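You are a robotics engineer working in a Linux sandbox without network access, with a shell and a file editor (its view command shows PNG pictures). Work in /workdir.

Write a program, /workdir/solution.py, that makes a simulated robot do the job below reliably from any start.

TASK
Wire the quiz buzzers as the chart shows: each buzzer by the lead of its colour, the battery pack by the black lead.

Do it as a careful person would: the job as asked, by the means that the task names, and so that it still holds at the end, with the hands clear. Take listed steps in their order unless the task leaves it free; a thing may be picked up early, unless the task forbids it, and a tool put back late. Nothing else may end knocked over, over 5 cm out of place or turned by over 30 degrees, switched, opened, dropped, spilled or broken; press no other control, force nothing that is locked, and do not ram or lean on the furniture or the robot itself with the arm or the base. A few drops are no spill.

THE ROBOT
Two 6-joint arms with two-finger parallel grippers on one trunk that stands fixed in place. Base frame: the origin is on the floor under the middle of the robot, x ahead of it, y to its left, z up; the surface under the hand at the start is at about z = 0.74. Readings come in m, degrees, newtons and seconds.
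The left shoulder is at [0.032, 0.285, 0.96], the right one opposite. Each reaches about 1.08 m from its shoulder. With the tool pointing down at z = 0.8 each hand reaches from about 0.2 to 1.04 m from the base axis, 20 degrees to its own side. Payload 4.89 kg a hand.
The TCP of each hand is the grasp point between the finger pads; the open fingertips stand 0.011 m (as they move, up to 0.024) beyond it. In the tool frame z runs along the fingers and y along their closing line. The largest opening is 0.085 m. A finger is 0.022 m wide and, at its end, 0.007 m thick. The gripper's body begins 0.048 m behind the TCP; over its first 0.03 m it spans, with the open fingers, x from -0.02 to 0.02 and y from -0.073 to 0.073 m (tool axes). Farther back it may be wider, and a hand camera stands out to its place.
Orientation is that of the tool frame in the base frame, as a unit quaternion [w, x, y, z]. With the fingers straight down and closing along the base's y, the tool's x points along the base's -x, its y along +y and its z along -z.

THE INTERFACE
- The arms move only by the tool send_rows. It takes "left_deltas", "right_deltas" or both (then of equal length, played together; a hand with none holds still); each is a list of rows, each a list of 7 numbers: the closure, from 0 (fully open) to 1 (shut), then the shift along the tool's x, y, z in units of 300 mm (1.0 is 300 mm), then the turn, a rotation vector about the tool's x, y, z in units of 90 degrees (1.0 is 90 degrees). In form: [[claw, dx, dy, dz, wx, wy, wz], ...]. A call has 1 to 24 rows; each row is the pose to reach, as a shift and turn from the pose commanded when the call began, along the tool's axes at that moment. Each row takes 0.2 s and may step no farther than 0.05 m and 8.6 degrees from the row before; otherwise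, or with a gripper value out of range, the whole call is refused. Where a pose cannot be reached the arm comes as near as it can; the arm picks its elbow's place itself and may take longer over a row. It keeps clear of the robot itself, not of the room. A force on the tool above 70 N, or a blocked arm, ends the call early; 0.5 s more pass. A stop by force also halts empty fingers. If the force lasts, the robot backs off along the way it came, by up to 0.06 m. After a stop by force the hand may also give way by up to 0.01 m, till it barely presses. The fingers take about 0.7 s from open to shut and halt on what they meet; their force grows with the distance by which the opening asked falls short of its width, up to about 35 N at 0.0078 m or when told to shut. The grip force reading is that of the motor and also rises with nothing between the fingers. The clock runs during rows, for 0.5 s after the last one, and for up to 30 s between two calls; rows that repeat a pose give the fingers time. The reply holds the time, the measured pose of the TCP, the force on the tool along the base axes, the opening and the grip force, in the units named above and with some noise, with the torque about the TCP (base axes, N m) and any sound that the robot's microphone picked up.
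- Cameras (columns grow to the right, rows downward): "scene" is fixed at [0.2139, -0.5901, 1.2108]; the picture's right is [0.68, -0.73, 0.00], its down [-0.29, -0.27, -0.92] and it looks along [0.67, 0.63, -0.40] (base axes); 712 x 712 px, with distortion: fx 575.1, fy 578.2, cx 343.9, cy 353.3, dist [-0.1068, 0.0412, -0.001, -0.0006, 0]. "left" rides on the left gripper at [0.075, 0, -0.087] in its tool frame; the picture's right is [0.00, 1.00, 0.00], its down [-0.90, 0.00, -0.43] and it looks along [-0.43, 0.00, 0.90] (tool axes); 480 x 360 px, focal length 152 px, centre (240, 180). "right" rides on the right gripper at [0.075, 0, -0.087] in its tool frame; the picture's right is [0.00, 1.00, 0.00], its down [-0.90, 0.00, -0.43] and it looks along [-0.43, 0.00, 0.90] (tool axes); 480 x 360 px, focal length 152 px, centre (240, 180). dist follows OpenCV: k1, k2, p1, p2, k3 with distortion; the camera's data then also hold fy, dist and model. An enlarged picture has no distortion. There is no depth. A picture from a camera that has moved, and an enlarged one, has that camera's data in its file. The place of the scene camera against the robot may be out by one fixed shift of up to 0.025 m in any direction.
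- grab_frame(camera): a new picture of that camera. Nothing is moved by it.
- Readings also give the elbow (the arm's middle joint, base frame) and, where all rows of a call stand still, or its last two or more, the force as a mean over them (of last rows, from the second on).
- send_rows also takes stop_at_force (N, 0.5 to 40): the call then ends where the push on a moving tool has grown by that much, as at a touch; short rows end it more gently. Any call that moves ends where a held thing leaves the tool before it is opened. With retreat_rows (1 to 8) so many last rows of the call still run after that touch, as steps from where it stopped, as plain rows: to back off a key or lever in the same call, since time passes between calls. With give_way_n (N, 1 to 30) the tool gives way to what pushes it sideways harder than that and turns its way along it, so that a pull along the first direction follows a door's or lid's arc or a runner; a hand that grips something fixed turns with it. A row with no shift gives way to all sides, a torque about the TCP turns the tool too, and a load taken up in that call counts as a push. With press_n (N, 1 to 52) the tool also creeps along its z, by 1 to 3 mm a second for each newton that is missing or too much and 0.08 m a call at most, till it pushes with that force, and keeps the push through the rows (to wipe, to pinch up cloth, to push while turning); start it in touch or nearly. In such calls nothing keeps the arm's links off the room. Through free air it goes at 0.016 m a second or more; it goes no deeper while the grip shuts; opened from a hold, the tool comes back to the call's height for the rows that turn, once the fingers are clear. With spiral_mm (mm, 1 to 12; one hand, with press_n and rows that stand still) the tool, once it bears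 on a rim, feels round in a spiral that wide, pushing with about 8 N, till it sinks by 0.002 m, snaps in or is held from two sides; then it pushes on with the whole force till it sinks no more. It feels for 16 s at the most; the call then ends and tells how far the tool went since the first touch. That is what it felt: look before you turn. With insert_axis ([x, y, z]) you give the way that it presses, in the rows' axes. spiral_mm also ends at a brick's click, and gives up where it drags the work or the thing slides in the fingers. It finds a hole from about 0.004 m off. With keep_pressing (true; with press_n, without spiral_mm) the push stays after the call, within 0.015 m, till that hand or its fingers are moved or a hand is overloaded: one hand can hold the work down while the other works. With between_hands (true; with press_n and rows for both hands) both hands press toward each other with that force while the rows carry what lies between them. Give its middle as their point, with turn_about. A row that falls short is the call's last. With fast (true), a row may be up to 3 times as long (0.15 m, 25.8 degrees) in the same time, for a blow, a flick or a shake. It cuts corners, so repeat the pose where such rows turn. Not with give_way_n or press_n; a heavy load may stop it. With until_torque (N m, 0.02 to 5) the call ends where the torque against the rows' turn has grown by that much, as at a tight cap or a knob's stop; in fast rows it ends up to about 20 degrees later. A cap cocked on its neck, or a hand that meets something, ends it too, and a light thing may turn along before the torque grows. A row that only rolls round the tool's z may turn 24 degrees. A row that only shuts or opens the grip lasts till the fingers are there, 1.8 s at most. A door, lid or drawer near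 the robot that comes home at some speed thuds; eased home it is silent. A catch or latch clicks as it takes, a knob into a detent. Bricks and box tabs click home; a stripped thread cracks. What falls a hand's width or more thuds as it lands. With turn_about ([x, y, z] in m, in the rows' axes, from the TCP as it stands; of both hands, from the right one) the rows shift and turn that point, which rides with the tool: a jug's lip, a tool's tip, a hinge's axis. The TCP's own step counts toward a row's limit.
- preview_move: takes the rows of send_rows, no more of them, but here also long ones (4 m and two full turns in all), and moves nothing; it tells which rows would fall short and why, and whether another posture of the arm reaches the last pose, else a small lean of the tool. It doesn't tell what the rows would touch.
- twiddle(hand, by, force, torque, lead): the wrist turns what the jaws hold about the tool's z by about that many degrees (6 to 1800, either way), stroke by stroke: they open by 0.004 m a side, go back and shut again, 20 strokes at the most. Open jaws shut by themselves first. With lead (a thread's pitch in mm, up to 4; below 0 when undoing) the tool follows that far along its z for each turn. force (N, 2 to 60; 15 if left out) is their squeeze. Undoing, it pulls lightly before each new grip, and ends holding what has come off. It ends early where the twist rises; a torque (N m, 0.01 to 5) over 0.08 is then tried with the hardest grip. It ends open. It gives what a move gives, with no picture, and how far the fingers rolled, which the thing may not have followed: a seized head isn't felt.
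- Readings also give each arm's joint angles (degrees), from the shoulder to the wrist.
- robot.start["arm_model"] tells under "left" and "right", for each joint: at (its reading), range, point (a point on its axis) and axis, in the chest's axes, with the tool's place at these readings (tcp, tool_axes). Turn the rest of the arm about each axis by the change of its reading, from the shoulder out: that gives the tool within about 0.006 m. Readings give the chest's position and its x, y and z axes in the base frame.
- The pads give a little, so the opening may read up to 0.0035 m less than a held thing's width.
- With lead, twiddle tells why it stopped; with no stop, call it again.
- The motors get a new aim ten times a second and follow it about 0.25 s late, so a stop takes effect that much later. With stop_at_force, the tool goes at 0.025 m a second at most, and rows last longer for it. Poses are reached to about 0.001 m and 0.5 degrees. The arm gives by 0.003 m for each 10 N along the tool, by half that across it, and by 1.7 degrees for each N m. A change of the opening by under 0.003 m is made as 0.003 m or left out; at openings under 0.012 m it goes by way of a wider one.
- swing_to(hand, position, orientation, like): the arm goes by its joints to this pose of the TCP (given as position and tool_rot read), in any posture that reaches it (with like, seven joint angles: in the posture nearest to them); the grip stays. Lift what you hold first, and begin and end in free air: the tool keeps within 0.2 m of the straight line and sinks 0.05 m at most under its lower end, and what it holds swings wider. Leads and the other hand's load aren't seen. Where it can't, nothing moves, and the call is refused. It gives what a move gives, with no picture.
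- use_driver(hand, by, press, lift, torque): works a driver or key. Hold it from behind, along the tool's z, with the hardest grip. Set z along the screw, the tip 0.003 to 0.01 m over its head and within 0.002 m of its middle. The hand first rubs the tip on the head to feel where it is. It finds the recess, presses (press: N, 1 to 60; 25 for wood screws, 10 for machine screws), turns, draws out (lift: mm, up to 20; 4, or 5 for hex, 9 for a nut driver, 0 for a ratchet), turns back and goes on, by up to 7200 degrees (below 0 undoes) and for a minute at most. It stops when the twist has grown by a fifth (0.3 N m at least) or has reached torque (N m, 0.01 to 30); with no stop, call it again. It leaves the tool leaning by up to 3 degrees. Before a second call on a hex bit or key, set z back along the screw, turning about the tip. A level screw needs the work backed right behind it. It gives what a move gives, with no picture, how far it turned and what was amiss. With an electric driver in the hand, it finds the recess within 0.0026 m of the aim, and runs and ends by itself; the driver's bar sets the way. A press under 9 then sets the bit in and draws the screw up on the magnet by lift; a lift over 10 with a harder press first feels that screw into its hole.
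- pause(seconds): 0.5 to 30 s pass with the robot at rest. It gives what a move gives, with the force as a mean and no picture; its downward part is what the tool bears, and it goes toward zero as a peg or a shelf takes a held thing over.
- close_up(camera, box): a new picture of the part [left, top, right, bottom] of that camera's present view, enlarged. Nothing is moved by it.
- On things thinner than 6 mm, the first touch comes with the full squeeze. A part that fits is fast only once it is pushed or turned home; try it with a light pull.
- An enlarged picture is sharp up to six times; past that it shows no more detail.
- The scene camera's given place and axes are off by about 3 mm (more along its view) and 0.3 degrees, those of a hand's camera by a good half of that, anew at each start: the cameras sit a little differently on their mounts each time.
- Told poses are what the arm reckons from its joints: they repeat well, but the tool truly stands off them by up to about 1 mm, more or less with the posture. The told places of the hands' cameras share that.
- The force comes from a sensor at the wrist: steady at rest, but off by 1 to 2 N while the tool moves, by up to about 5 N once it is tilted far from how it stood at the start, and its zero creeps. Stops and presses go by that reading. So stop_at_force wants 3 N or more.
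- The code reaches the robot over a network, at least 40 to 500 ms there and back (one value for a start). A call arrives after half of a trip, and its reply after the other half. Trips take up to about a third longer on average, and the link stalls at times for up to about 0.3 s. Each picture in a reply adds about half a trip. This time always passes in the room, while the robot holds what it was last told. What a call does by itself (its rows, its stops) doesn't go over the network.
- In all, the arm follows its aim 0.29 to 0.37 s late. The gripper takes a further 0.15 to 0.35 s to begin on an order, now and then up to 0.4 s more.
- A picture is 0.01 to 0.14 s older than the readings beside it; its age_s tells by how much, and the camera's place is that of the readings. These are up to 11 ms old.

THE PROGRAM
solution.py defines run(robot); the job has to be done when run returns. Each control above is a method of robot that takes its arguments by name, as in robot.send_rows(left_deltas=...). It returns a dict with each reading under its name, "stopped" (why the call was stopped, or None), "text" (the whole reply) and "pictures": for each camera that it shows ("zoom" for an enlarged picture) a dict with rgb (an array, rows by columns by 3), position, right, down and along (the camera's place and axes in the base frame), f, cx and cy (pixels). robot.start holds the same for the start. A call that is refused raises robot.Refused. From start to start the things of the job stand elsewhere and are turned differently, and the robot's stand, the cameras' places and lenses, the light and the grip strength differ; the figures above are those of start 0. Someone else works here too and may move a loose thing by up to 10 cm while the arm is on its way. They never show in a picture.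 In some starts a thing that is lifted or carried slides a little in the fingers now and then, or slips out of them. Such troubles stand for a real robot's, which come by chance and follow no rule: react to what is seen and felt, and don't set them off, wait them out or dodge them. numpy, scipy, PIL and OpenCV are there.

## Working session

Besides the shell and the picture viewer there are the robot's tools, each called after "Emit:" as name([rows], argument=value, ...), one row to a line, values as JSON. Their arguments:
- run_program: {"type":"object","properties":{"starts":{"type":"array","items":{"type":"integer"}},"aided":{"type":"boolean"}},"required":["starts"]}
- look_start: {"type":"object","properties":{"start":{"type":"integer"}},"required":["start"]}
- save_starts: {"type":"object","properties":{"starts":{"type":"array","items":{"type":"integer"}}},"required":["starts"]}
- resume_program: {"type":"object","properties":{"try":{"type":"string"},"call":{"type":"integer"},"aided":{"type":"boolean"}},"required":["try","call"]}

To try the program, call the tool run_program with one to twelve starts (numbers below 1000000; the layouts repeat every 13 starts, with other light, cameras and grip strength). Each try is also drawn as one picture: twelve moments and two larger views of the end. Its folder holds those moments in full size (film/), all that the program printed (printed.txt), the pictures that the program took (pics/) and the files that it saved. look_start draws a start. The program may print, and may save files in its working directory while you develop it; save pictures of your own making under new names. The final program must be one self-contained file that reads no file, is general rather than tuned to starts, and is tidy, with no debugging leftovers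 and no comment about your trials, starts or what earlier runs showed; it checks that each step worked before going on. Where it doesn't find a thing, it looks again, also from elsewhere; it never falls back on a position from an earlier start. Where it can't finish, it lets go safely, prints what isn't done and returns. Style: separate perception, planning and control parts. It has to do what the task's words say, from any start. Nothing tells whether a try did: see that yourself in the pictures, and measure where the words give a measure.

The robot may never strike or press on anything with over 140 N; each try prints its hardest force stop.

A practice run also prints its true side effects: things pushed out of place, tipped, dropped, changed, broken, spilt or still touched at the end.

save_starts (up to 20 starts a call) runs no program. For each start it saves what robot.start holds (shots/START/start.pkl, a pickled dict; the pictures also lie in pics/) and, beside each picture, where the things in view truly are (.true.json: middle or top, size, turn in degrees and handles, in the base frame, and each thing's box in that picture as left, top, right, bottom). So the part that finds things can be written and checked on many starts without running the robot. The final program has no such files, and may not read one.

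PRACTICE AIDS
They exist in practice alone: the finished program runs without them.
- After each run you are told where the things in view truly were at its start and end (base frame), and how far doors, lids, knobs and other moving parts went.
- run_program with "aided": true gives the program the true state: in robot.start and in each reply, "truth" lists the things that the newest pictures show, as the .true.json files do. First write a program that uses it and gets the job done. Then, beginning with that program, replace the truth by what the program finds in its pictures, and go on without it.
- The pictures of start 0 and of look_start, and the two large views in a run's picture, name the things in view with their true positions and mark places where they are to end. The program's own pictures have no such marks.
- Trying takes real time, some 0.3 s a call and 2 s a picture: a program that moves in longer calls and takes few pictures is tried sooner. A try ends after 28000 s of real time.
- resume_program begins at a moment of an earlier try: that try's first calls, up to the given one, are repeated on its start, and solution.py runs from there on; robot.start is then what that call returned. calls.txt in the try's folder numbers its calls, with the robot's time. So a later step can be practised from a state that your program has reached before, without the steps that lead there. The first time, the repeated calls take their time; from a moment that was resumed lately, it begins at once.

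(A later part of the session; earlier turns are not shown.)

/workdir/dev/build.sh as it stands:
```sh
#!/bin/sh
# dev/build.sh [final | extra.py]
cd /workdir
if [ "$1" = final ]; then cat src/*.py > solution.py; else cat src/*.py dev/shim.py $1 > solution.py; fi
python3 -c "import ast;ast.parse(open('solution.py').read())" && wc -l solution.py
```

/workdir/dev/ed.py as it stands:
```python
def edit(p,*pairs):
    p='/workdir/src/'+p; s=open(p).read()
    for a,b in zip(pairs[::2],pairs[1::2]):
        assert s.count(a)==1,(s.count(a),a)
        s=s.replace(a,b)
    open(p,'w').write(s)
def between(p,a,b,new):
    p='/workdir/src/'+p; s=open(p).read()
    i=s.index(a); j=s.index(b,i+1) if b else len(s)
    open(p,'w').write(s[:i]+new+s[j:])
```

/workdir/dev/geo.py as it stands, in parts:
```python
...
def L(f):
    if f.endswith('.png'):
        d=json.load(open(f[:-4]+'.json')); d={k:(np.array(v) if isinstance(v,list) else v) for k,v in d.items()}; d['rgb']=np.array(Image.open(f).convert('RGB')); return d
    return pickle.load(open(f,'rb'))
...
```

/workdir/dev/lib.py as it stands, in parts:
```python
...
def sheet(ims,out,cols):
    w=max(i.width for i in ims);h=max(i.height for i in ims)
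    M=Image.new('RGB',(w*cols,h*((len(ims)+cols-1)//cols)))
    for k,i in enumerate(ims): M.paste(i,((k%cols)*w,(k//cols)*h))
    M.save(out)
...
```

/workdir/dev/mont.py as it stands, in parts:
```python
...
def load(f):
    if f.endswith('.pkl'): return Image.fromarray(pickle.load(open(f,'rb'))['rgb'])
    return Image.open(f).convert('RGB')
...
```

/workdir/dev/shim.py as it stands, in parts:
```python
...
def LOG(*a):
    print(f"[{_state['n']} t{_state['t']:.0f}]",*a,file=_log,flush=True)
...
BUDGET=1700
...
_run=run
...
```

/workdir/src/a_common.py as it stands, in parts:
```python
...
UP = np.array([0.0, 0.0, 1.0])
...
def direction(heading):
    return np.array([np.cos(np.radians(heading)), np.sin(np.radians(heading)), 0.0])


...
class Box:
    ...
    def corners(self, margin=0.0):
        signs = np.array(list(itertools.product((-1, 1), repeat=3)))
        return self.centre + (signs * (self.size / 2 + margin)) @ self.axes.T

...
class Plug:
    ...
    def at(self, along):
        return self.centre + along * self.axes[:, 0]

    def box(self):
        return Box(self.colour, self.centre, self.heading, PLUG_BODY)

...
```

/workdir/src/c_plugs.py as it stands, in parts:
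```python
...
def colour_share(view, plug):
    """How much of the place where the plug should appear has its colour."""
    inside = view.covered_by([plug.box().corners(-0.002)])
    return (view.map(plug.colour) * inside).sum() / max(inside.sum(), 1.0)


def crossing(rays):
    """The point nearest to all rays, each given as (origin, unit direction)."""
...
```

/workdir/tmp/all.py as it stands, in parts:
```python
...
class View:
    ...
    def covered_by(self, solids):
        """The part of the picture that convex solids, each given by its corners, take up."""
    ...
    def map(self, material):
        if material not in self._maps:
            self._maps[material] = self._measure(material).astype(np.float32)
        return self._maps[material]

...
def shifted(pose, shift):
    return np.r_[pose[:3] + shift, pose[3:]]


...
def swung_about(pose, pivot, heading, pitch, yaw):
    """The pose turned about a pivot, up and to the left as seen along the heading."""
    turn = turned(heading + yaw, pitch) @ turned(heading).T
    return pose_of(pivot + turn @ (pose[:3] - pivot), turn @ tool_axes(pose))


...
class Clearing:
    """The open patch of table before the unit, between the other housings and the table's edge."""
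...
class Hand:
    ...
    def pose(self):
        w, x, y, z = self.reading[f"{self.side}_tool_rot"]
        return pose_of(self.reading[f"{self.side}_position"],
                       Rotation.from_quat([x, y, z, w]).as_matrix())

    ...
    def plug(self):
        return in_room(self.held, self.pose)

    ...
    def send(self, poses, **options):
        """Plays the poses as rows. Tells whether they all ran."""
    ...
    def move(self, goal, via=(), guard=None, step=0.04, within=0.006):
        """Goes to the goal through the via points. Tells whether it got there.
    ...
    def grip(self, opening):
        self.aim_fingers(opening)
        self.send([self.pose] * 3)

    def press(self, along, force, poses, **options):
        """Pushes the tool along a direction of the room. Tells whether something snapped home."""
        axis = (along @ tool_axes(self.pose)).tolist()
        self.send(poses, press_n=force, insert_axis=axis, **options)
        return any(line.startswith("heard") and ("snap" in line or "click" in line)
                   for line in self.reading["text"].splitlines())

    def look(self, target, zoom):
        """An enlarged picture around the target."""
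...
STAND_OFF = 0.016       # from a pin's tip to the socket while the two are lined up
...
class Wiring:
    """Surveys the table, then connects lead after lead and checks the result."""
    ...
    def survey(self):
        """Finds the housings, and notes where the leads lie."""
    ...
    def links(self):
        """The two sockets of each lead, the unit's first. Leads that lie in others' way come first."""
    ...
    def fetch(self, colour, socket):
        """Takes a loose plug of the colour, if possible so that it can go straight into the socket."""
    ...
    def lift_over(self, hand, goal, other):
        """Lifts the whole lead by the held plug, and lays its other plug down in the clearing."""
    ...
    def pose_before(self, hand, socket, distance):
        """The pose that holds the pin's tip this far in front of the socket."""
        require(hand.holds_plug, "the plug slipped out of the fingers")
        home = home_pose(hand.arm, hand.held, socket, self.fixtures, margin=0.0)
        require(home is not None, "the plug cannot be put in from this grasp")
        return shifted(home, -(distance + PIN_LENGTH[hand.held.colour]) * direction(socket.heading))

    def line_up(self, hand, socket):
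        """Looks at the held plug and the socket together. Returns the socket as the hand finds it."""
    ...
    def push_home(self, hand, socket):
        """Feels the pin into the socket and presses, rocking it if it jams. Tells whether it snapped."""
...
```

```bash
cd /workdir && python3 - <<'E'
import sys; sys.path.insert(0,'dev')
from ed import *
edit('c_plugs.py','''    inside = view.covered_by([plug.box().corners(-0.002)])
    return (view.map(plug.colour) * inside).sum() / max(inside.sum(), 1.0)''','''    inside = view.covered_by([plug.box().corners(-0.002)])
    colour = view.map(plug.colour)
    if plug.colour == "black":
        colour = np.maximum(colour, view.map("neutral"))   # its top looks grey in the light
    return (colour * inside).sum() / max(inside.sum(), 1.0)''')
E
dev/build.sh; grep -h "press_n" runs/010_start3/log.txt | sed -E "s/\{'press_n': 25.0, 'spiral_mm': 4.0\}/SP/; s/\{'press_n': 25.0\}/P/; s/the (right|left) tool went since the first touch/went/; s/; the commanded pose.*heard/ heard/; s/; the commanded pose.*//" | cut -c1-200 | head -40
```

```text
1627 solution.py
[59 t119]   rows r 6 SP [0.8376, -0.0426, 0.8048] F [-2.6, -1.2, 0.3] w 0.016 went: [0.0098, -0.0001, 0.0006] | stopped in row 6 (right hand): it sank and bears again, or is held from two sides
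[60 t122]   rows r 12 P [0.8382, -0.0422, 0.8051] F [-26.8, -5.5, 3.5] w 0.016 
[61 t126]   rows r 12 P [0.8473, -0.042, 0.8038] F [-24.7, -3.8, 3.7] w 0.016 heard: snap
[109 t269]   rows l 6 SP [0.6539, 0.2299, 0.8014] F [-2.1, 0.4, -0.6] w 0.016 went: [0.0075, -0.0003, 0.0008] | stops so far: 1, the hardest at 70 N | stopped in row 6 (left hand): it sank and bears a
[110 t272]   rows l 12 P [0.6543, 0.2298, 0.8015] F [-24.9, 2.2, 4.4] w 0.016 stops so far: 1, the hardest at 70 N
[111 t275]   rows l 12 P [0.6648, 0.2297, 0.7998] F [-26.2, 4.1, 5.6] w 0.016 heard: snap | stops so far: 1, the hardest at 70 N
[135 t346]   rows r 6 SP [0.8342, 0.0901, 0.8026] F [3.3, 1.3, -2.1] w 0.016 went: [0.0119, 0.0003, 0.0004] | stops so far: 1, the hardest at 70 N | stopped in row 6 (right hand): it sank and bears ag
[136 t349]   rows r 12 P [0.8397, 0.0907, 0.8029] F [-23.2, -5.6, 0.6] w 0.016 stops so far: 1, the hardest at 70 N
[137 t353]   rows r 12 P [0.841, 0.0904, 0.8016] F [-25.8, -4.5, 2.8] w 0.016 heard: snap | stops so far: 1, the hardest at 70 N
[172 t453]   rows r 6 SP [0.6596, -0.1305, 0.8051] F [-2.5, 0.2, -1.5] w 0.016 went: [0.0074, -0.0003, 0.0007] | stops so far: 1, the hardest at 70 N | stopped in row 6 (right hand): it sank and bears
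[173 t456]   rows r 12 P [0.66, -0.1304, 0.8052] F [-24.3, -1.4, 4.3] w 0.016 stops so far: 1, the hardest at 70 N
[174 t459]   rows r 12 P [0.671, -0.1305, 0.8035] F [-25.2, -1.0, 4.3] w 0.016 heard: snap | stops so far: 1, the hardest at 70 N
[198 t525]   rows l 6 SP [0.8397, 0.0455, 0.7996] F [-2.4, 1.5, 0.5] w 0.016 went: [0.0192, -0.0003, 0.0007] | heard: snap | stops so far: 1, the hardest at 70 N | stopped in row 6 (left hand): it san
[221 t601]   rows l 6 SP [0.656, 0.3299, 0.8005] F [-2.9, 0.4, -1.7] w 0.016 went: [0.0088, -0.0001, 0.0009] | stops so far: 1, the hardest at 70 N | stopped in row 6 (left hand): it sank and bears ag
[222 t604]   rows l 12 P [0.6564, 0.3298, 0.8006] F [-25.7, 2.2, 3.7] w 0.016 stops so far: 1, the hardest at 70 N
[223 t608]   rows l 12 P [0.6657, 0.3297, 0.7992] F [-24.6, 1.8, 4.3] w 0.016 heard: snap | stops so far: 1, the hardest at 70 N
[252 t690]   rows r 6 SP [0.8289, 0.0025, 0.8011] F [-3.7, -0.7, -0.1] w 0.016 went: [0.0061, 0.0005, 0.0007] | stops so far: 1, the hardest at 70 N | stopped in row 6 (right hand): it sank and bears 
[253 t693]   rows r 12 P [0.8293, 0.0027, 0.8011] F [-23.4, -4.3, 2.4] w 0.016 stops so far: 1, the hardest at 70 N
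[254 t697]   rows r 12 P [0.8418, 0.0024, 0.7991] F [-15.0, -1.3, -0.5] w 0.016 heard: snap | stops so far: 1, the hardest at 70 N
[277 t772]   rows r 6 SP [0.6592, -0.2303, 0.8009] F [-2.1, 0.3, -0.6] w 0.016 went: [0.0088, -0.0001, 0.0006] | stops so far: 1, the hardest at 70 N | stopped in row 6 (right hand): it sank and bears
[278 t775]   rows r 12 P [0.6595, -0.2302, 0.801] F [-25.0, -1.0, 3.1] w 0.016 stops so far: 1, the hardest at 70 N
[279 t778]   rows r 12 P [0.669, -0.2304, 0.7996] F [-26.8, -0.7, 4.7] w 0.016 heard: snap | stops so far: 1, the hardest at 70 N
[340 t952]   rows l 6 SP [0.8437, 0.1421, 0.8011] F [-3.8, 0.0, 1.9] w 0.016 went: [0.0084, 0.0, 0.0015] | heard: snap | stops so far: 1, the hardest at 70 N | stopped in row 6 (left hand): it sank an
[403 t1078]   rows l 6 SP [0.6665, 0.4352, 0.7957] F [-3.3, 1.4, -1.1] w 0.016 went: [0.0082, -0.0002, 0.0006] | heard: snap | stops so far: 1, the hardest at 70 N | stopped in row 6 (left hand): it s
```

```bash
cd /workdir && dev/lg 010_start3 36 62 200 | head -50; grep -n "pic z0[345]" runs/010_start3/log.txt | tr '\n' ' '
```

```text
[36] read_chart -> {red: 2, yellow: 4, green: 1, blue: 3} 
[36] CONNECT (yellow, unit socket 4[866.7 -40.  780. ])
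[37]  l 19  [0.4002, 0.4697, 1.0796] F [0.5, -0.1, 0.1] w 0.0853 
[38]  r 17  [0.9467, -0.2294, 1.0382] F [-0.3, -0.4, -2.1] w 0.0853 
[39] loose_plugs -> (yellow[ 904.5 -194.   748. ]h165.0p0.0, yellow[ 919.5 -120.5  748. ]h165.0p0.0) 
[40]  r 6  [0.9513, -0.1601, 0.8986] F [-0.1, -0.5, -0.9] w 0.0853 
[42]  r 5  [0.9293, -0.0801, 0.9107] F [0.8, -0.5, -1.8] w 0.0853 
[43] measure_plug -> yellow[ 919.3 -122.   748. ]h168.0p0.0 
[43] choose_grasp -> G[ 919.3 -127.9  771.1][168.   3. -14.]w34 
[43] TAKE (right, yellow[ 919.3 -122.   748. ]h168.0p0.0, G[ 919.3 -127.9  771.1][168.   3. -14.]w34)
[44]  r 24  [0.9218, -0.1364, 0.8838] F [0.1, 1.1, -0.1] w 0.034 
[45]  r 9  [0.9192, -0.1544, 0.8752] F [0.5, 0.8, -0.4] w 0.034 
[46]  r 5 g6 [0.9192, -0.1368, 0.8052] F [0.3, 0.7, -0.1] w 0.034 
[47] colour_share -> 0.74 
[48]  r 4 g6 [0.919, -0.1277, 0.7717] F [-0.1, 0.5, 0.0] w 0.034 
[49]  r 2 g6 [0.9191, -0.1278, 0.7704] F [0.4, 0.6, 0.0] w 0.034 
[50]  r 3  [0.9197, -0.1286, 0.7713] F [0.9, 0.4, 1.2] w 0.0173 
[51] colour_share -> 0.77 
[51] measure_held -> yellow[ 917.9 -122.   747.7]h168.2p1.0 
[52]  r 8 g12 [0.9201, -0.141, 0.8743] F [-0.1, 0.8, -0.7] w 0.0173 
[53]  r 24 g6 [0.8121, -0.069, 0.8747] F [0.3, -0.1, -0.8] w 0.0168 
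[54]  r 8 g6 [0.7909, -0.0396, 0.8744] F [0.1, -0.5, -0.2] w 0.0168 
[55]  r 5 g6 [0.791, -0.0395, 0.8033] F [-0.2, 0.2, -0.8] w 0.0168 
[56] colour_share -> 0.91 
[56] measure_held -> yellow[796.2 -41.8 778.6]h-0.1p0.7 
[56] revised_hold -> yellow[-3.9 -2.3 24.7]h-180.0p3.0 
[56] find_socket -> unit socket 4[865.2 -44.7 780. ] 
[57]  r 3 g6 [0.8094, -0.0425, 0.8036] F [0.6, -0.5, -1.1] w 0.0168 
[58]  r 2 g6 [0.8093, -0.0423, 0.8047] F [0.3, -0.2, -0.5] w 0.0168 
[59]  r 6 SP [0.8376, -0.0426, 0.8048] F [-2.6, -1.2, 0.3] w 0.016 went: [0.0098, -0.0001, 0.0006] | stop 6: sank
[60]  r 12 P [0.8382, -0.0422, 0.8051] F [-26.8, -5.5, 3.5] w 0.016 
[61]  r 12 P [0.8473, -0.042, 0.8038] F [-24.7, -3.8, 3.7] w 0.016 heard: snap
[61] push_home -> True 
[62]  r 3  [0.8473, -0.0421, 0.8039] F [-0.6, -0.4, 0.0] w 0.026 
44:[31 t48]   pic z031 46:[33 t50]   pic z033 55:[35 t56]   pic z035 57:[36 t56]   pic z036 62:[39 t65]   pic z039 65:[41 t68]   pic z041 67:[43 t70]   pic z043 74:[47 t83]   pic z047 79:[51 t89]   pic z051 86:[56 t108]   pic z056 
```

```bash
cd /workdir && python3 - <<'E'
import sys; sys.path.insert(0,'dev')
from lib import *
ims=[Image.fromarray(L(f'runs/010_start3/z{n:03d}.pkl')['rgb']).resize((640,480),Image.BICUBIC) for n in (43,56)]
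sheet(ims,'tmp/a.png',2)
E
```

```text
(no output)
```

View /workdir/tmp/a.png

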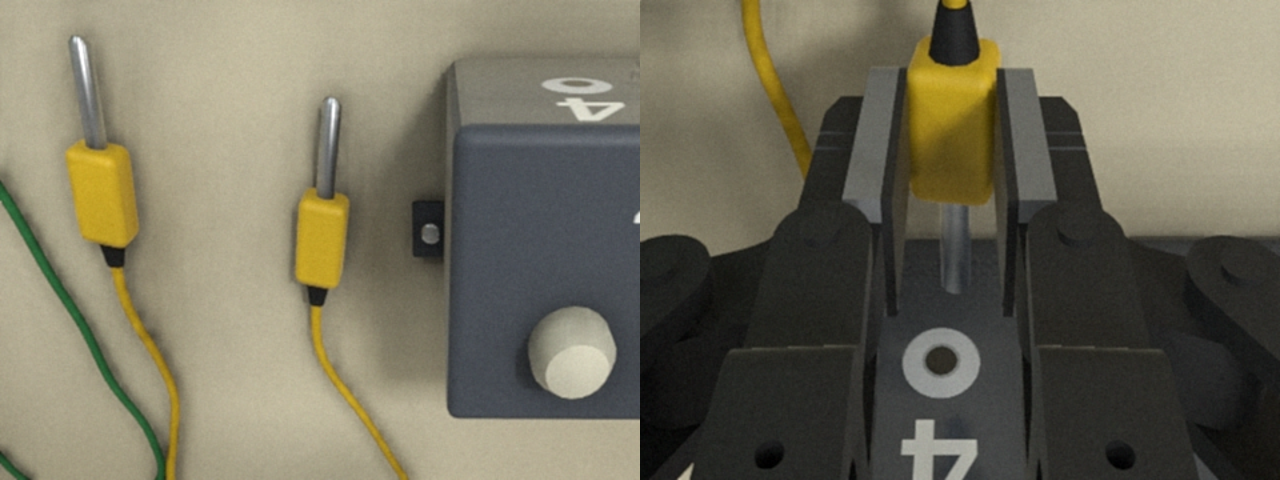

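```bash
cd /workdir && python3 - <<'E'
import sys; sys.path.insert(0,'dev')
from lib import *
p=L('runs/010_start3/z056.pkl')
for t in p['truth']: print(t)
E
cat tmp/x1.py | head -30
```

```text
{'name': 'black lead', 'centre': [0.954, 0.39, 0.743], 'corners': [[1.022, 0.435, 0.742], [0.863, 0.487, 0.748], [0.827, 0.348, 0.748], [1.012, 0.331, 0.742]], 'top_z': 0.748}
{'name': 'black plug', 'centre': [0.84, 0.493, 0.748], 'size': [0.016, 0.016, 0.05], 'yaw': 76.0, 'tilt': 90, 'foot_top_z': [0.74, 0.756]}
{'name': 'black plug', 'centre': [0.805, 0.353, 0.748], 'size': [0.016, 0.016, 0.05], 'yaw': 76.0, 'tilt': 90, 'foot_top_z': [0.74, 0.756]}
{'name': 'red lead', 'centre': [0.94, 0.238, 0.743], 'corners': [[1.019, 0.223, 0.742], [1.007, 0.29, 0.742], [0.834, 0.261, 0.748], [0.836, 0.173, 0.748]], 'top_z': 0.748}
{'name': 'red plug', 'centre': [0.801, 0.261, 0.748], 'size': [0.016, 0.016, 0.07], 'yaw': 91.0, 'tilt': 90, 'foot_top_z': [0.74, 0.756]}
{'name': 'red plug', 'centre': [0.803, 0.173, 0.748], 'size': [0.016, 0.016, 0.07], 'yaw': 91.0, 'tilt': 90, 'foot_top_z': [0.74, 0.756]}
{'name': 'yellow lead', 'centre': [0.867, -0.11, 0.75], 'corners': [[0.961, -0.114, 0.742], [0.772, -0.039, 0.779], [0.748, -0.048, 0.772], [0.853, -0.218, 0.748]], 'top_z': 0.779}
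{'name': 'yellow plug', 'centre': [0.805, -0.039, 0.78], 'size': [0.016, 0.016, 0.07], 'yaw': -90.0, 'tilt': 91, 'foot_top_z': [0.77, 0.789]}
{'name': 'yellow plug', 'centre': [0.821, -0.225, 0.748], 'size': [0.016, 0.016, 0.07], 'yaw': 103.0, 'tilt': 90, 'foot_top_z': [0.74, 0.756]}
{'name': 'green lead', 'centre': [0.972, -0.26, 0.743], 'corners': [[1.05, -0.282, 0.742], [1.043, -0.219, 0.742], [0.862, -0.236, 0.748], [0.871, -0.309, 0.748]], 'top_z': 0.748}
{'name': 'green plug', 'centre': [0.829, -0.24, 0.748], 'size': [0.016, 0.016, 0.07], 'yaw': 97.0, 'tilt': 90, 'foot_top_z': [0.74, 0.756]}
{'name': 'green plug', 'centre': [0.838, -0.313, 0.748], 'size': [0.016, 0.016, 0.07], 'yaw': 97.0, 'tilt': 90, 'foot_top_z': [0.74, 0.756]}
{'name': 'blue lead', 'centre': [0.877, -0.389, 0.743], 'corners': [[0.963, -0.398, 0.742], [0.953, -0.347, 0.742], [0.765, -0.375, 0.748], [0.78, -0.447, 0.748]], 'top_z': 0.748}
{'name': 'blue plug', 'centre': [0.732, -0.381, 0.748], 'size': [0.016, 0.016, 0.07], 'yaw': 102.0, 'tilt': 90, 'foot_top_z': [0.74, 0.756]}
{'name': 'blue plug', 'centre': [0.747, -0.454, 0.748], 'size': [0.016, 0.016, 0.07], 'yaw': 102.0, 'tilt': 90, 'foot_top_z': [0.74, 0.756]}
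{'name': 'wiring chart', 'centre': [1.188, -0.05, 0.873], 'size': [0.42, 0.193, 0.265], 'yaw': -87.0, 'tilt': 0, 'foot_top_z': [0.74, 1.005]}
def about(pose,point,pitch=0,yaw=0,shift=(0,0,0)):
    R=turned(yaw,pitch)
    return pose_of(point+R@(pose[:3]-point)+shift,R@tool_axes(pose))
def dev_run(robot):
    robot.start['pictures']=robot.grab_frame(camera='right')['pictures']
    h=Hand(robot,'right'); h.closure=1.0; h.table_colour=np.ones(3)
    base=h.pose.copy(); base[2]=0.8040; X=np.array([1.,0,0]); mouth=np.array([0.8665,-0.042,0.78]); tip=mouth-0.008*X
    def truth():
        h.look(mouth-0.02*X,3.5)
        t=min([t for t in _state['truth'] if t['name']=='yellow plug'],key=lambda t:np.linalg.norm(np.array(t['centre'])-mouth))
        LOG('TRUE',t['centre'],t['tilt'],t['foot_top_z'],'tcp',h.pose)
    for dz,pitch,method in ((0.004,0,'wiggle'),(0.004,0,'give'),(-0.0035,0,'plain'),(0,4,'wiggle'),(0,-4,'wiggle'),(0,-7,'wiggle')):
        LOG('TRIAL',dz,pitch,method)
        p=about(base,tip,pitch,shift=(0,0,dz)); h.move(p,guard=20); truth()
        ok=h.press(X,24.0,spiral_mm=4.0); truth()
        ax=(X@tool_axes(h.pose)).tolist()
        if not ok:
            h.send([h.commanded]*10,press_n=24.0,insert_axis=ax); ok='snap' in h.reading['text']
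        if not ok and method=='give':
            try:
                h.send([h.commanded]*15,press_n=24.0,insert_axis=ax,give_way_n=1.5); ok='snap' in h.reading['text']
            except robot.Refused as e: LOG('REFUSED',e)
        if not ok:
            for a in (3,-3,6,-6):
                c=h.commanded
                h.send([about(c,mouth+0.008*X,a*k/4) for k in (1,2,3,4,4,4,4,4,4,4)],press_n=24.0,insert_axis=ax); ok='snap' in h.reading['text']
                if ok: break
                h.move(about(h.commanded,mouth+0.008*X,-a))
        truth()
        for g in (5.0,10.0,20.0,40.0):
```

```bash
cd /workdir && python3 -c "
import pickle
for s in (3,7): print(pickle.load(open(f'shots/{s}/start.pkl','rb'))['left_position'])
" && cat > tmp/x2.py <<'E'
_L={3:_pickle.load(open('/workdir/shots/3/start.pkl','rb'))['left_position'],7:_pickle.load(open('/workdir/shots/7/start.pkl','rb'))['left_position']}
def dev_run(robot):
    which=[k for k,v in _L.items() if np.abs(np.array(v)-robot.start['left_position']).max()<0.001]
    if not which: return _run(robot)
    global BUDGET; BUDGET=1300
    rng=np.random.default_rng(which[0])
    W=Wiring(robot); W.survey(); W.clearing=Clearing(W.boxes); links=W.links()
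    colour='yellow' if which[0]==3 else 'red'
    socket,other=links[colour]; X=direction(socket.heading); Y=direction(socket.heading+90)
    h=W.fetch(colour,socket)
    _move=h.move
    def mv(goal,*a,**k):
        r=_move(goal,*a,**k)
        if goal[2]>1.2 or len(a): robot.close_up(camera='scene',box=[0,0,712,712]); LOG('TRUTH',[(t['centre'],t['tilt']) for t in _state['truth'] if t['name']==colour+' plug'],h.pose)
        return r
    h.move=mv
    W.lift_over(h,W.pose_before(h,socket,STAND_OFF),other); h.move=_move
    seen=W.line_up(h,socket); h.move(W.pose_before(h,seen,0.006),within=0.0006)
    if not W.push_home(h,seen): return
    def truth(tag):
        h.look(socket.mouth-0.02*X,6)
        t=min([t for t in _state['truth'] if t['name']==colour+' plug'],key=lambda t:np.linalg.norm(np.array(t['centre'])-socket.mouth))
        LOG('TRUE',tag,t['centre'],t['tilt'],t['yaw'],'tcp',h.pose); return t
    h.grip(0.022); home=h.pose.copy(); truth('home')
    def snapped(): return 'heard: snap' in h.reading['text']
    def reset():
        h.grip(0.022); h.move(home,within=0.0005); h.grip(0.0)
        h.send([shifted(home,-X*d) for d in np.r_[np.linspace(0.004,0.036,9),0.036,0.036]]); 
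        return h.holds_plug
    h.grip(0.0); h.send([shifted(home,-X*d) for d in np.r_[np.linspace(0.004,0.036,9),0.036,0.036]])
    for d in (0.028,0.024,0.020,0.016,0.013,0.010,0.008,0.006,0.004,0.002,0.0,-0.002,-0.004):
        h.send([shifted(home,-X*d)]*3)
        if snapped(): break
    truth('profile')
    if not snapped(): W.push_home(h,seen)
    mouth=np.r_[h.plug.at(0.015)[:2],0.78]; mouth=seen.mouth
    def cone(a):
        c=h.pose.copy(); k=np.arange(1,25); amp=a*np.minimum(np.minimum(k,24-k)/3,1)
        return h.press(X,25.0,[swung_about(c,mouth+0.008*X,socket.heading,r*np.cos(t),r*np.sin(t)) for r,t in zip(amp,k*2*np.pi/11)])
    def give():
        c=h.pose.copy(); h.send([shifted(c,X*d) for d in np.r_[np.linspace(0.002,0.03,15),0.03]],give_way_n=1.5,stop_at_force=25.0); return snapped()
    def pgive(): return h.press(X,25.0,[h.pose]*20,give_way_n=1.5)
    def relax():
        c=h.pose.copy(); h.send([c]*12,give_way_n=1.0); return h.press(X,25.0,[h.pose]*12)
    def regrip():
        h.grip(0.021); h.grip(0.0); return h.press(X,25.0,[h.pose]*12)
    def hard(): return h.press(X,35.0,[h.pose]*12)
    F={'cone2':lambda:cone(2),'cone4':lambda:cone(3.5),'give':give,'pgive':pgive,'regrip':regrip,'relax':relax,'hard':hard}
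    for trial in range(60):
        if not reset(): LOG('LOST'); return
        big=trial%2
        e=[rng.choice([-6,-4,4,6]) if big else rng.choice([-2,0,2]),rng.choice([-3,0,3]) if big else 0,rng.choice([-1,0,1]),rng.choice([-1.5,0,1.5])]
        first=('plain','spiral','spiral10')[trial%3]
        p=shifted(swung_about(shifted(home,-0.036*X),mouth-0.006*X,socket.heading,e[0],e[1]),0.001*(e[2]*Y+e[3]*UP))
        h.move(p,within=0.0005); res=[]
        def note(n,ok): res.append(f"{n}{'!' if ok else '(%.0f)'%(1000*(home[:3]-h.pose[:3])@X)}"); return ok
        ok=note(first,h.press(X,25.0,[h.pose]*20) if first=='plain' else h.press(X,25.0 if first=='spiral' else 10.0,[h.pose]*6,spiral_mm=4.0))
        if not ok and first=='plain' and (home[:3]-h.pose[:3])@X>0.027: ok=note('spiral',h.press(X,25.0,[h.pose]*6,spiral_mm=4.0))
        if not ok and first=='spiral10': ok=note('P',h.press(X,25.0,[h.pose]*12))
        if not ok: truth('jam')
        for n in rng.permutation(list(F)):
            if ok: break
            ok=note(n,F[n]())
        if not ok:
            h.grip(0.022); h.move(shifted(home,-X*((home[:3]-h.pose[:3])@X)),within=0.0005); h.grip(0.0); ok=note('true regrip',h.press(X,25.0,[h.pose]*12))
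        if not ok: ok=note('rock',W.push_home(h,seen))
        LOG('TRIAL',[float(v) for v in e],' '.join(res))
        if not ok: return
E
dev/build.sh tmp/x2.py
```

```text
[0.621, 0.3222, 1.0814]
[0.4979, 0.2563, 1.0821]
1695 solution.py
```

Emit:
run_program(starts=[3,7,13,17,18], aided=true)

```text
start 3: the program ran to its end; ended at 297 s after 120 calls; force stops 0; side effects: none; picture: runs/011_start3/film.png
truly, at the start (base frame, m): black lead middle [0.954, 0.39, 0.743]; black plug middle [0.84, 0.493, 0.748], turned 76.0 degrees; black plug middle [0.805, 0.353, 0.748], turned 76.0 degrees; red lead middle [0.94, 0.238, 0.743]; red plug middle [0.801, 0.261, 0.748], turned 91.0 degrees; red plug middle [0.803, 0.173, 0.748], turned 91.0 degrees; yellow lead middle [1.031, -0.158, 0.743]; yellow plug middle [0.908, -0.117, 0.748], turned 78.0 degrees; yellow plug middle [0.893, -0.19, 0.748], turned 78.0 degrees; green lead middle [0.972, -0.259, 0.743]; green plug middle [0.829, -0.239, 0.748], turned 97.0 degrees; green plug middle [0.838, -0.313, 0.748], turned 97.0 degrees; blue lead middle [0.877, -0.389, 0.743]; blue plug middle [0.732, -0.381, 0.748], turned 102.0 degrees; blue plug middle [0.747, -0.454, 0.748], turned 102.0 degrees
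truly, at the end (base frame, m): black lead middle [0.954, 0.39, 0.743]; black plug middle [0.84, 0.493, 0.748], turned 76.0 degrees; black plug middle [0.805, 0.353, 0.748], turned 76.0 degrees; red lead middle [0.94, 0.238, 0.743]; red plug middle [0.801, 0.261, 0.748], turned 91.0 degrees; red plug middle [0.803, 0.173, 0.748], turned 91.0 degrees; yellow lead middle [0.703, -0.117, 0.772]; yellow plug middle [0.838, -0.042, 0.777], turned -94.0 degrees; yellow plug middle [0.602, 0.013, 0.748], turned 16.0 degrees; green lead middle [0.972, -0.26, 0.743]; green plug middle [0.829, -0.239, 0.748], turned 97.0 degrees; green plug middle [0.838, -0.313, 0.748], turned 97.0 degrees; blue lead middle [0.877, -0.389, 0.743]; blue plug middle [0.732, -0.381, 0.748], turned 102.0 degrees; blue plug middle [0.747, -0.454, 0.748], turned 102.0 degrees; wiring chart middle [1.188, -0.05, 0.873], turned -87.0 degrees

start 7: the program ran to its end; ended at 423 s after 157 calls; force stops 0; side effects: quiz red lead b is still touched; picture: runs/011_start7/film.png
truly, at the start (base frame, m): black lead middle [0.995, 0.485, 0.743]; black plug middle [0.843, 0.503, 0.748], turned 111.0 degrees; black plug middle [0.895, 0.369, 0.748], turned 111.0 degrees; red lead middle [0.936, 0.219, 0.743]; red plug middle [0.825, 0.235, 0.748], turned 77.0 degrees; red plug middle [0.805, 0.149, 0.748], turned 77.0 degrees; yellow lead middle [0.98, -0.219, 0.744]; yellow plug middle [0.875, -0.118, 0.748], turned 63.0 degrees; yellow plug middle [0.855, -0.167, 0.748], turned 48.0 degrees; green lead middle [0.952, -0.28, 0.744]; green plug middle [0.808, -0.243, 0.748], turned 89.0 degrees; green plug middle [0.818, -0.313, 0.748], turned 87.0 degrees; blue lead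 middle [0.975, -0.403, 0.743]; blue plug middle [0.835, -0.366, 0.748], turned 90.0 degrees; blue plug middle [0.835, -0.44, 0.748], turned 90.0 degrees
truly, at the end (base frame, m): black lead middle [0.995, 0.485, 0.743]; black plug middle [0.843, 0.503, 0.748], turned 111.0 degrees; black plug middle [0.895, 0.369, 0.748], turned 111.0 degrees; red lead middle [0.72, -0.077, 0.783]; red plug middle [0.625, -0.014, 0.748], turned -136.0 degrees; red plug middle [0.849, 0.046, 0.779], turned -90.0 degrees; yellow lead middle [0.98, -0.219, 0.744]; yellow plug middle [0.875, -0.118, 0.748], turned 63.0 degrees; yellow plug middle [0.855, -0.167, 0.748], turned 48.0 degrees; green lead middle [0.952, -0.28, 0.744]; green plug middle [0.808, -0.243, 0.748], turned 89.0 degrees; green plug middle [0.818, -0.313, 0.748], turned 87.0 degrees; blue lead middle [0.975, -0.403, 0.743]; blue plug middle [0.835, -0.366, 0.748], turned 90.0 degrees; blue plug middle [0.835, -0.44, 0.748], turned 90.0 degrees; wiring chart middle [1.199, -0.045, 0.873], turned -82.0 degrees

start 13: the program ran to its end; ended at 1178 s after 359 calls; force stops 0; side effects: none; picture: runs/011_start13/film.png
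truly, at the start (base frame, m): black lead middle [1.006, 0.385, 0.744]; black plug middle [0.852, 0.388, 0.748], turned 117.0 degrees; black plug middle [0.919, 0.26, 0.748], turned 116.0 degrees; red lead middle [0.975, 0.279, 0.743]; red plug middle [0.833, 0.316, 0.748], turned 93.0 degrees; red plug middle [0.837, 0.228, 0.748], turned 93.0 degrees; yellow lead middle [0.872, -0.139, 0.744]; yellow plug middle [0.808, -0.005, 0.748], turned 51.0 degrees; yellow plug middle [0.761, -0.063, 0.748], turned 51.0 degrees; green lead middle [1.033, -0.242, 0.744]; green plug middle [0.894, -0.248, 0.748], turned 108.0 degrees; green plug middle [0.917, -0.318, 0.748], turned 108.0 degrees; blue lead middle [0.906, -0.257, 0.743]; blue plug middle [0.765, -0.287, 0.748], turned 117.0 degrees; blue plug middle [0.799, -0.353, 0.748], turned 117.0 degrees
truly, at the end (base frame, m): black lead middle [0.663, 0.263, 0.774]; black plug middle [0.674, 0.435, 0.781], turned 129.0 degrees; black plug middle [0.85, 0.142, 0.78], turned -90.0 degrees; red lead middle [0.729, 0.206, 0.795]; red plug middle [0.685, 0.33, 0.78], turned 90.0 degrees; red plug middle [0.86, 0.046, 0.78], turned -90.0 degrees; yellow lead middle [0.675, 0.072, 0.756]; yellow plug middle [0.86, -0.042, 0.78], turned -90.0 degrees; yellow plug middle [0.685, 0.23, 0.78], turned -90.0 degrees; green lead middle [0.673, -0.004, 0.768]; green plug middle [0.86, 0.09, 0.78], turned -90.0 degrees; green plug middle [0.685, -0.13, 0.78], turned -104.0 degrees; blue lead middle [0.666, -0.081, 0.761]; blue plug middle [0.685, -0.23, 0.78], turned -90.0 degrees; blue plug middle [0.86, 0.002, 0.78], turned -90.0 degrees

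start 17: the program ran to its end; ended at 1132 s after 318 calls; force stops 0; side effects: none; picture: runs/011_start17/film.png
truly, at the start (base frame, m): black lead middle [0.992, 0.489, 0.743]; black plug middle [0.848, 0.542, 0.748], turned 98.0 degrees; black plug middle [0.868, 0.399, 0.748], turned 98.0 degrees; red lead middle [0.916, 0.215, 0.743]; red plug middle [0.805, 0.216, 0.748], turned 83.0 degrees; red plug middle [0.794, 0.128, 0.748], turned 83.0 degrees; yellow lead middle [0.9, -0.043, 0.782]; yellow plug middle [0.816, -0.082, 0.748], turned 108.0 degrees; yellow plug middle [0.839, -0.153, 0.748], turned 108.0 degrees; green lead middle [1.022, -0.219, 0.743]; green plug middle [0.882, -0.251, 0.748], turned 118.0 degrees; green plug middle [0.916, -0.316, 0.748], turned 118.0 degrees; blue lead middle [0.918, -0.371, 0.743]; blue plug middle [0.773, -0.381, 0.748], turned 112.0 degrees; blue plug middle [0.8, -0.45, 0.748], turned 112.0 degrees
truly, at the end (base frame, m): black lead middle [0.662, 0.265, 0.766]; black plug middle [0.674, 0.435, 0.781], turned -171.0 degrees; black plug middle [0.849, 0.142, 0.781], turned -90.0 degrees; red lead middle [0.698, 0.166, 0.755]; red plug middle [0.685, 0.33, 0.78], turned -90.0 degrees; red plug middle [0.86, 0.046, 0.78], turned -90.0 degrees; yellow lead middle [0.696, 0.079, 0.757]; yellow plug middle [0.86, -0.042, 0.78], turned -90.0 degrees; yellow plug middle [0.685, 0.23, 0.78], turned -51.0 degrees; green lead middle [0.674, 0.004, 0.769]; green plug middle [0.86, 0.09, 0.78], turned -90.0 degrees; green plug middle [0.685, -0.13, 0.78], turned -48.0 degrees; blue lead middle [0.672, -0.089, 0.767]; blue plug middle [0.86, 0.002, 0.78], turned -90.0 degrees; blue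 plug middle [0.685, -0.23, 0.78], turned -50.0 degrees

start 18: the program ran to its end; ended at 1703 s after 600 calls; force stops 0; side effects: none; picture: runs/011_start18/film.png
truly, at the start (base frame, m): black lead middle [0.991, 0.481, 0.743]; black plug middle [0.838, 0.487, 0.748], turned 116.0 degrees; black plug middle [0.9, 0.358, 0.748], turned 116.0 degrees; red lead middle [0.974, 0.227, 0.743]; red plug middle [0.846, 0.297, 0.748], turned 76.0 degrees; red plug middle [0.825, 0.212, 0.748], turned 76.0 degrees; yellow lead middle [0.919, -0.143, 0.743]; yellow plug middle [0.791, -0.064, 0.748], turned 82.0 degrees; yellow plug middle [0.809, -0.119, 0.748], turned 74.0 degrees; green lead middle [0.952, -0.285, 0.743]; green plug middle [0.819, -0.227, 0.748], turned 82.0 degrees; green plug middle [0.809, -0.301, 0.748], turned 81.0 degrees; blue lead middle [0.855, -0.357, 0.743]; blue plug middle [0.722, -0.293, 0.748], turned 86.0 degrees; blue plug middle [0.716, -0.367, 0.748], turned 86.0 degrees
truly, at the end (base frame, m): black lead middle [0.687, 0.29, 0.783]; black plug middle [0.675, 0.435, 0.779], turned 1.0 degrees; black plug middle [0.849, 0.142, 0.781], turned -90.0 degrees; red lead middle [0.678, 0.168, 0.764]; red plug middle [0.685, 0.33, 0.78], turned -120.0 degrees; red plug middle [0.86, 0.046, 0.78], turned -90.0 degrees; yellow lead middle [0.686, 0.08, 0.757]; yellow plug middle [0.86, -0.042, 0.78], turned -90.0 degrees; yellow plug middle [0.685, 0.23, 0.78], turned -90.0 degrees; green lead middle [0.635, 0.082, 0.725]; green plug middle [0.86, 0.09, 0.78], turned -90.0 degrees; green plug middle [0.53, 0.087, 0.553], turned 18.0 degrees; blue lead middle [0.659, 0.042, 0.763]; blue plug middle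 [0.593, 0.033, 0.749], turned -103.0 degrees; blue plug middle [0.859, 0.002, 0.78], turned -90.0 degrees
over budget
```

```bash
cd /workdir; for s in 13 17 18; do echo "== $s"; dev/sm 011_start$s; done; for s in 3 7; do echo "== $s"; grep -E "TRIAL|TRUE|TRUTH|LOST|push_home" runs/011_start$s/log.txt | cut -c1-200; done
```

```text
== 13
36 | yellow>4: | 63 push=True 
yellow>yellow: | 85 push=False | 92 push=True 
green>1: | 122 push=True 
green>green: | 148 push=True 
red>2: | 178 push=True 
red>red: | 191 fingers came down on something | 213 push=False | 219 push=False | 225 push=True 
blue>3: | 258 push=True 
blue>blue: | 283 push=True 
black>DC: | 312 push=True 
black>battery: | 334 push=True | 336 INSPECT (.) | 
== 17
39 | red>2: | 70 push=True 
red>red: | 95 push=True 
yellow>4: | 124 push=True 
yellow>yellow: | 148 push=True 
green>1: | 177 push=True 
green>green: | 199 push=True 
blue>3: | 228 push=True 
blue>blue: | 252 push=True 
black>DC: | 280 push=True 
black>battery: | 302 push=True | 304 INSPECT (.) | 
== 18
41 | yellow>4: | 68 push=True 
yellow>yellow: | 92 push=True 
red>2: | 122 push=True 
red>red: | 146 push=True 
green>1: | 177 push=True 
green>green: | 204 plug is not to be seen | 204 DRAW_OUT (green) | 208 neither its plug nor its cord can be grasped | 232 plug is not to be seen | 232 DRAW_OUT (green) | 236 neither its plug nor its cord can be grasped | 260 plug is not to be seen | 260 DRAW_OUT (green) | 264 neither its plug nor its cord can be grasped | 264 neither its plug nor its cord can be grasped
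blue>3: | 295 push=True 
blue>blue: | 317 push=False | 322 push=False | 328 push=False | 329 plug did not snap in | 351 lead is caught | 379 push=False | 392 push=False | 399 push=False | 400 plug did not snap in | 431 push=False | 444 push=False | 457 push=False | 459 plug did not snap in | 474 fingers came down on something | 487 fingers did not close on the plug alone | 489 fingers did not close on the plug alone
black>DC: | 523 push=True 
black>battery: | 543 push=True | 545 INSPECT (.)
green>green: | 585 plug is not to be seen | 585 DRAW_OUT (green) | 589 neither its plug nor its cord can be grasped | 601 OVER BUDGET | 
== 3
[55 t122] TRUTH [([0.947, -0.139, 1.392], 147), ([0.917, -0.134, 0.905], 8)] [ 0.9192 -0.14    1.3944 -0.2559 59.9021  0.0151]
[57 t139] TRUTH [([0.646, 0.092, 1.386], 132), ([0.596, 0.084, 0.907], 6)] [ 0.6199  0.0918  1.3954  0.1059 44.7727 -0.0436]
[61 t154] TRUTH [([0.819, -0.039, 0.851], 90), ([0.586, 0.008, 0.748], 90)] [ 0.8052 -0.0396  0.8753 -0.      3.0932  0.    ]
[65 t167] push_home -> True 
[67 t169] TRUE home [0.86, -0.042, 0.78] 89 -90.0 tcp [ 0.8487 -0.0424  0.8053  0.0044 -2.177  -0.2291]
[81 t190] TRUE profile [0.86, -0.042, 0.78] 89 -90.0 tcp [ 0.8486 -0.0422  0.8052 -0.1125 -2.0623 -0.1166]
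[90 t207] TRUE jam [0.849, -0.042, 0.779] 91 -90.0 tcp [ 0.8386 -0.0423  0.804   0.003  -1.4896 -0.2291]
[91 t212] TRIAL [2.0, 0.0, -1.0, -1.5] plain(10) pgive!
[99 t234] TRUE jam [0.84, -0.042, 0.783] 84 -91.0 tcp [ 0.8343 -0.0417  0.8087 -0.6256 -8.5994 -0.8516]
[120 t296] push_home -> False 
[120 t296] TRIAL [-4.0, 0.0, 0.0, -1.5] spiral(14) relax(14) regrip(8) cone2(-4) pgive(-5) cone4(-5) give(-5) hard(-5) true regrip(-5) rock(-6)
== 7
[59 t146] TRUTH [([0.836, 0.117, 0.914], 11), ([0.861, 0.16, 1.388], 132)] [ 0.8298  0.1594  1.3948 -0.0437 44.8164 -0.106 ]
[61 t157] TRUTH [([0.63, 0.062, 0.913], 12), ([0.65, 0.088, 1.388], 132)] [ 0.6191  0.0875  1.3948 -0.0437 44.8164 -0.106 ]
[65 t173] TRUTH [([0.624, -0.012, 0.748], 90), ([0.811, 0.044, 0.85], 90)] [0.7921 0.043  0.8749 0.006  2.9787 0.229 ]
[70 t188] push_home -> True 
[72 t190] TRUE home [0.86, 0.046, 0.78] 90 -90.0 tcp [ 0.8432  0.0445  0.8053  0.2176 -2.2904  0.5773]
[85 t212] TRUE profile [0.858, 0.046, 0.78] 90 -90.0 tcp [ 0.842   0.0449  0.8053 -0.012  -2.4061  0.5727]
[93 t231] TRIAL [2.0, 0.0, 0.0, 1.5] plain!
[102 t262] TRUE jam [0.842, 0.045, 0.781] 87 -88.0 tcp [  0.8325   0.0434   0.8067   1.7009 -14.8161   1.1462]
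[117 t290] TRIAL [-4.0, 3.0, 1.0, -1.5] spiral(11) regrip(11) give(9) cone2(7) pgive(7) hard(7) cone4(6) relax(6) true regrip!
[127 t315] TRUE jam [0.85, 0.046, 0.781] 89 -90.0 tcp [ 0.8345  0.0439  0.8061  0.0307 -4.9288  1.9511]
[128 t319] TRIAL [0.0, 0.0, -1.0, 1.5] spiral10(13) P(9) hard!
[136 t337] TRUE jam [0.838, 0.044, 0.777] 96 -86.0 tcp [0.8253 0.0416 0.8004 3.5776 2.4419 1.0708]
[157 t423] push_home -> False 
[157 t423] TRIAL [6.0, 3.0, 0.0, 0.0] plain(18) cone2(15) give(-9) hard(-9) regrip(-9) relax(-9) cone4(-9) pgive(-10) true regrip(-9) rock(-9)
```

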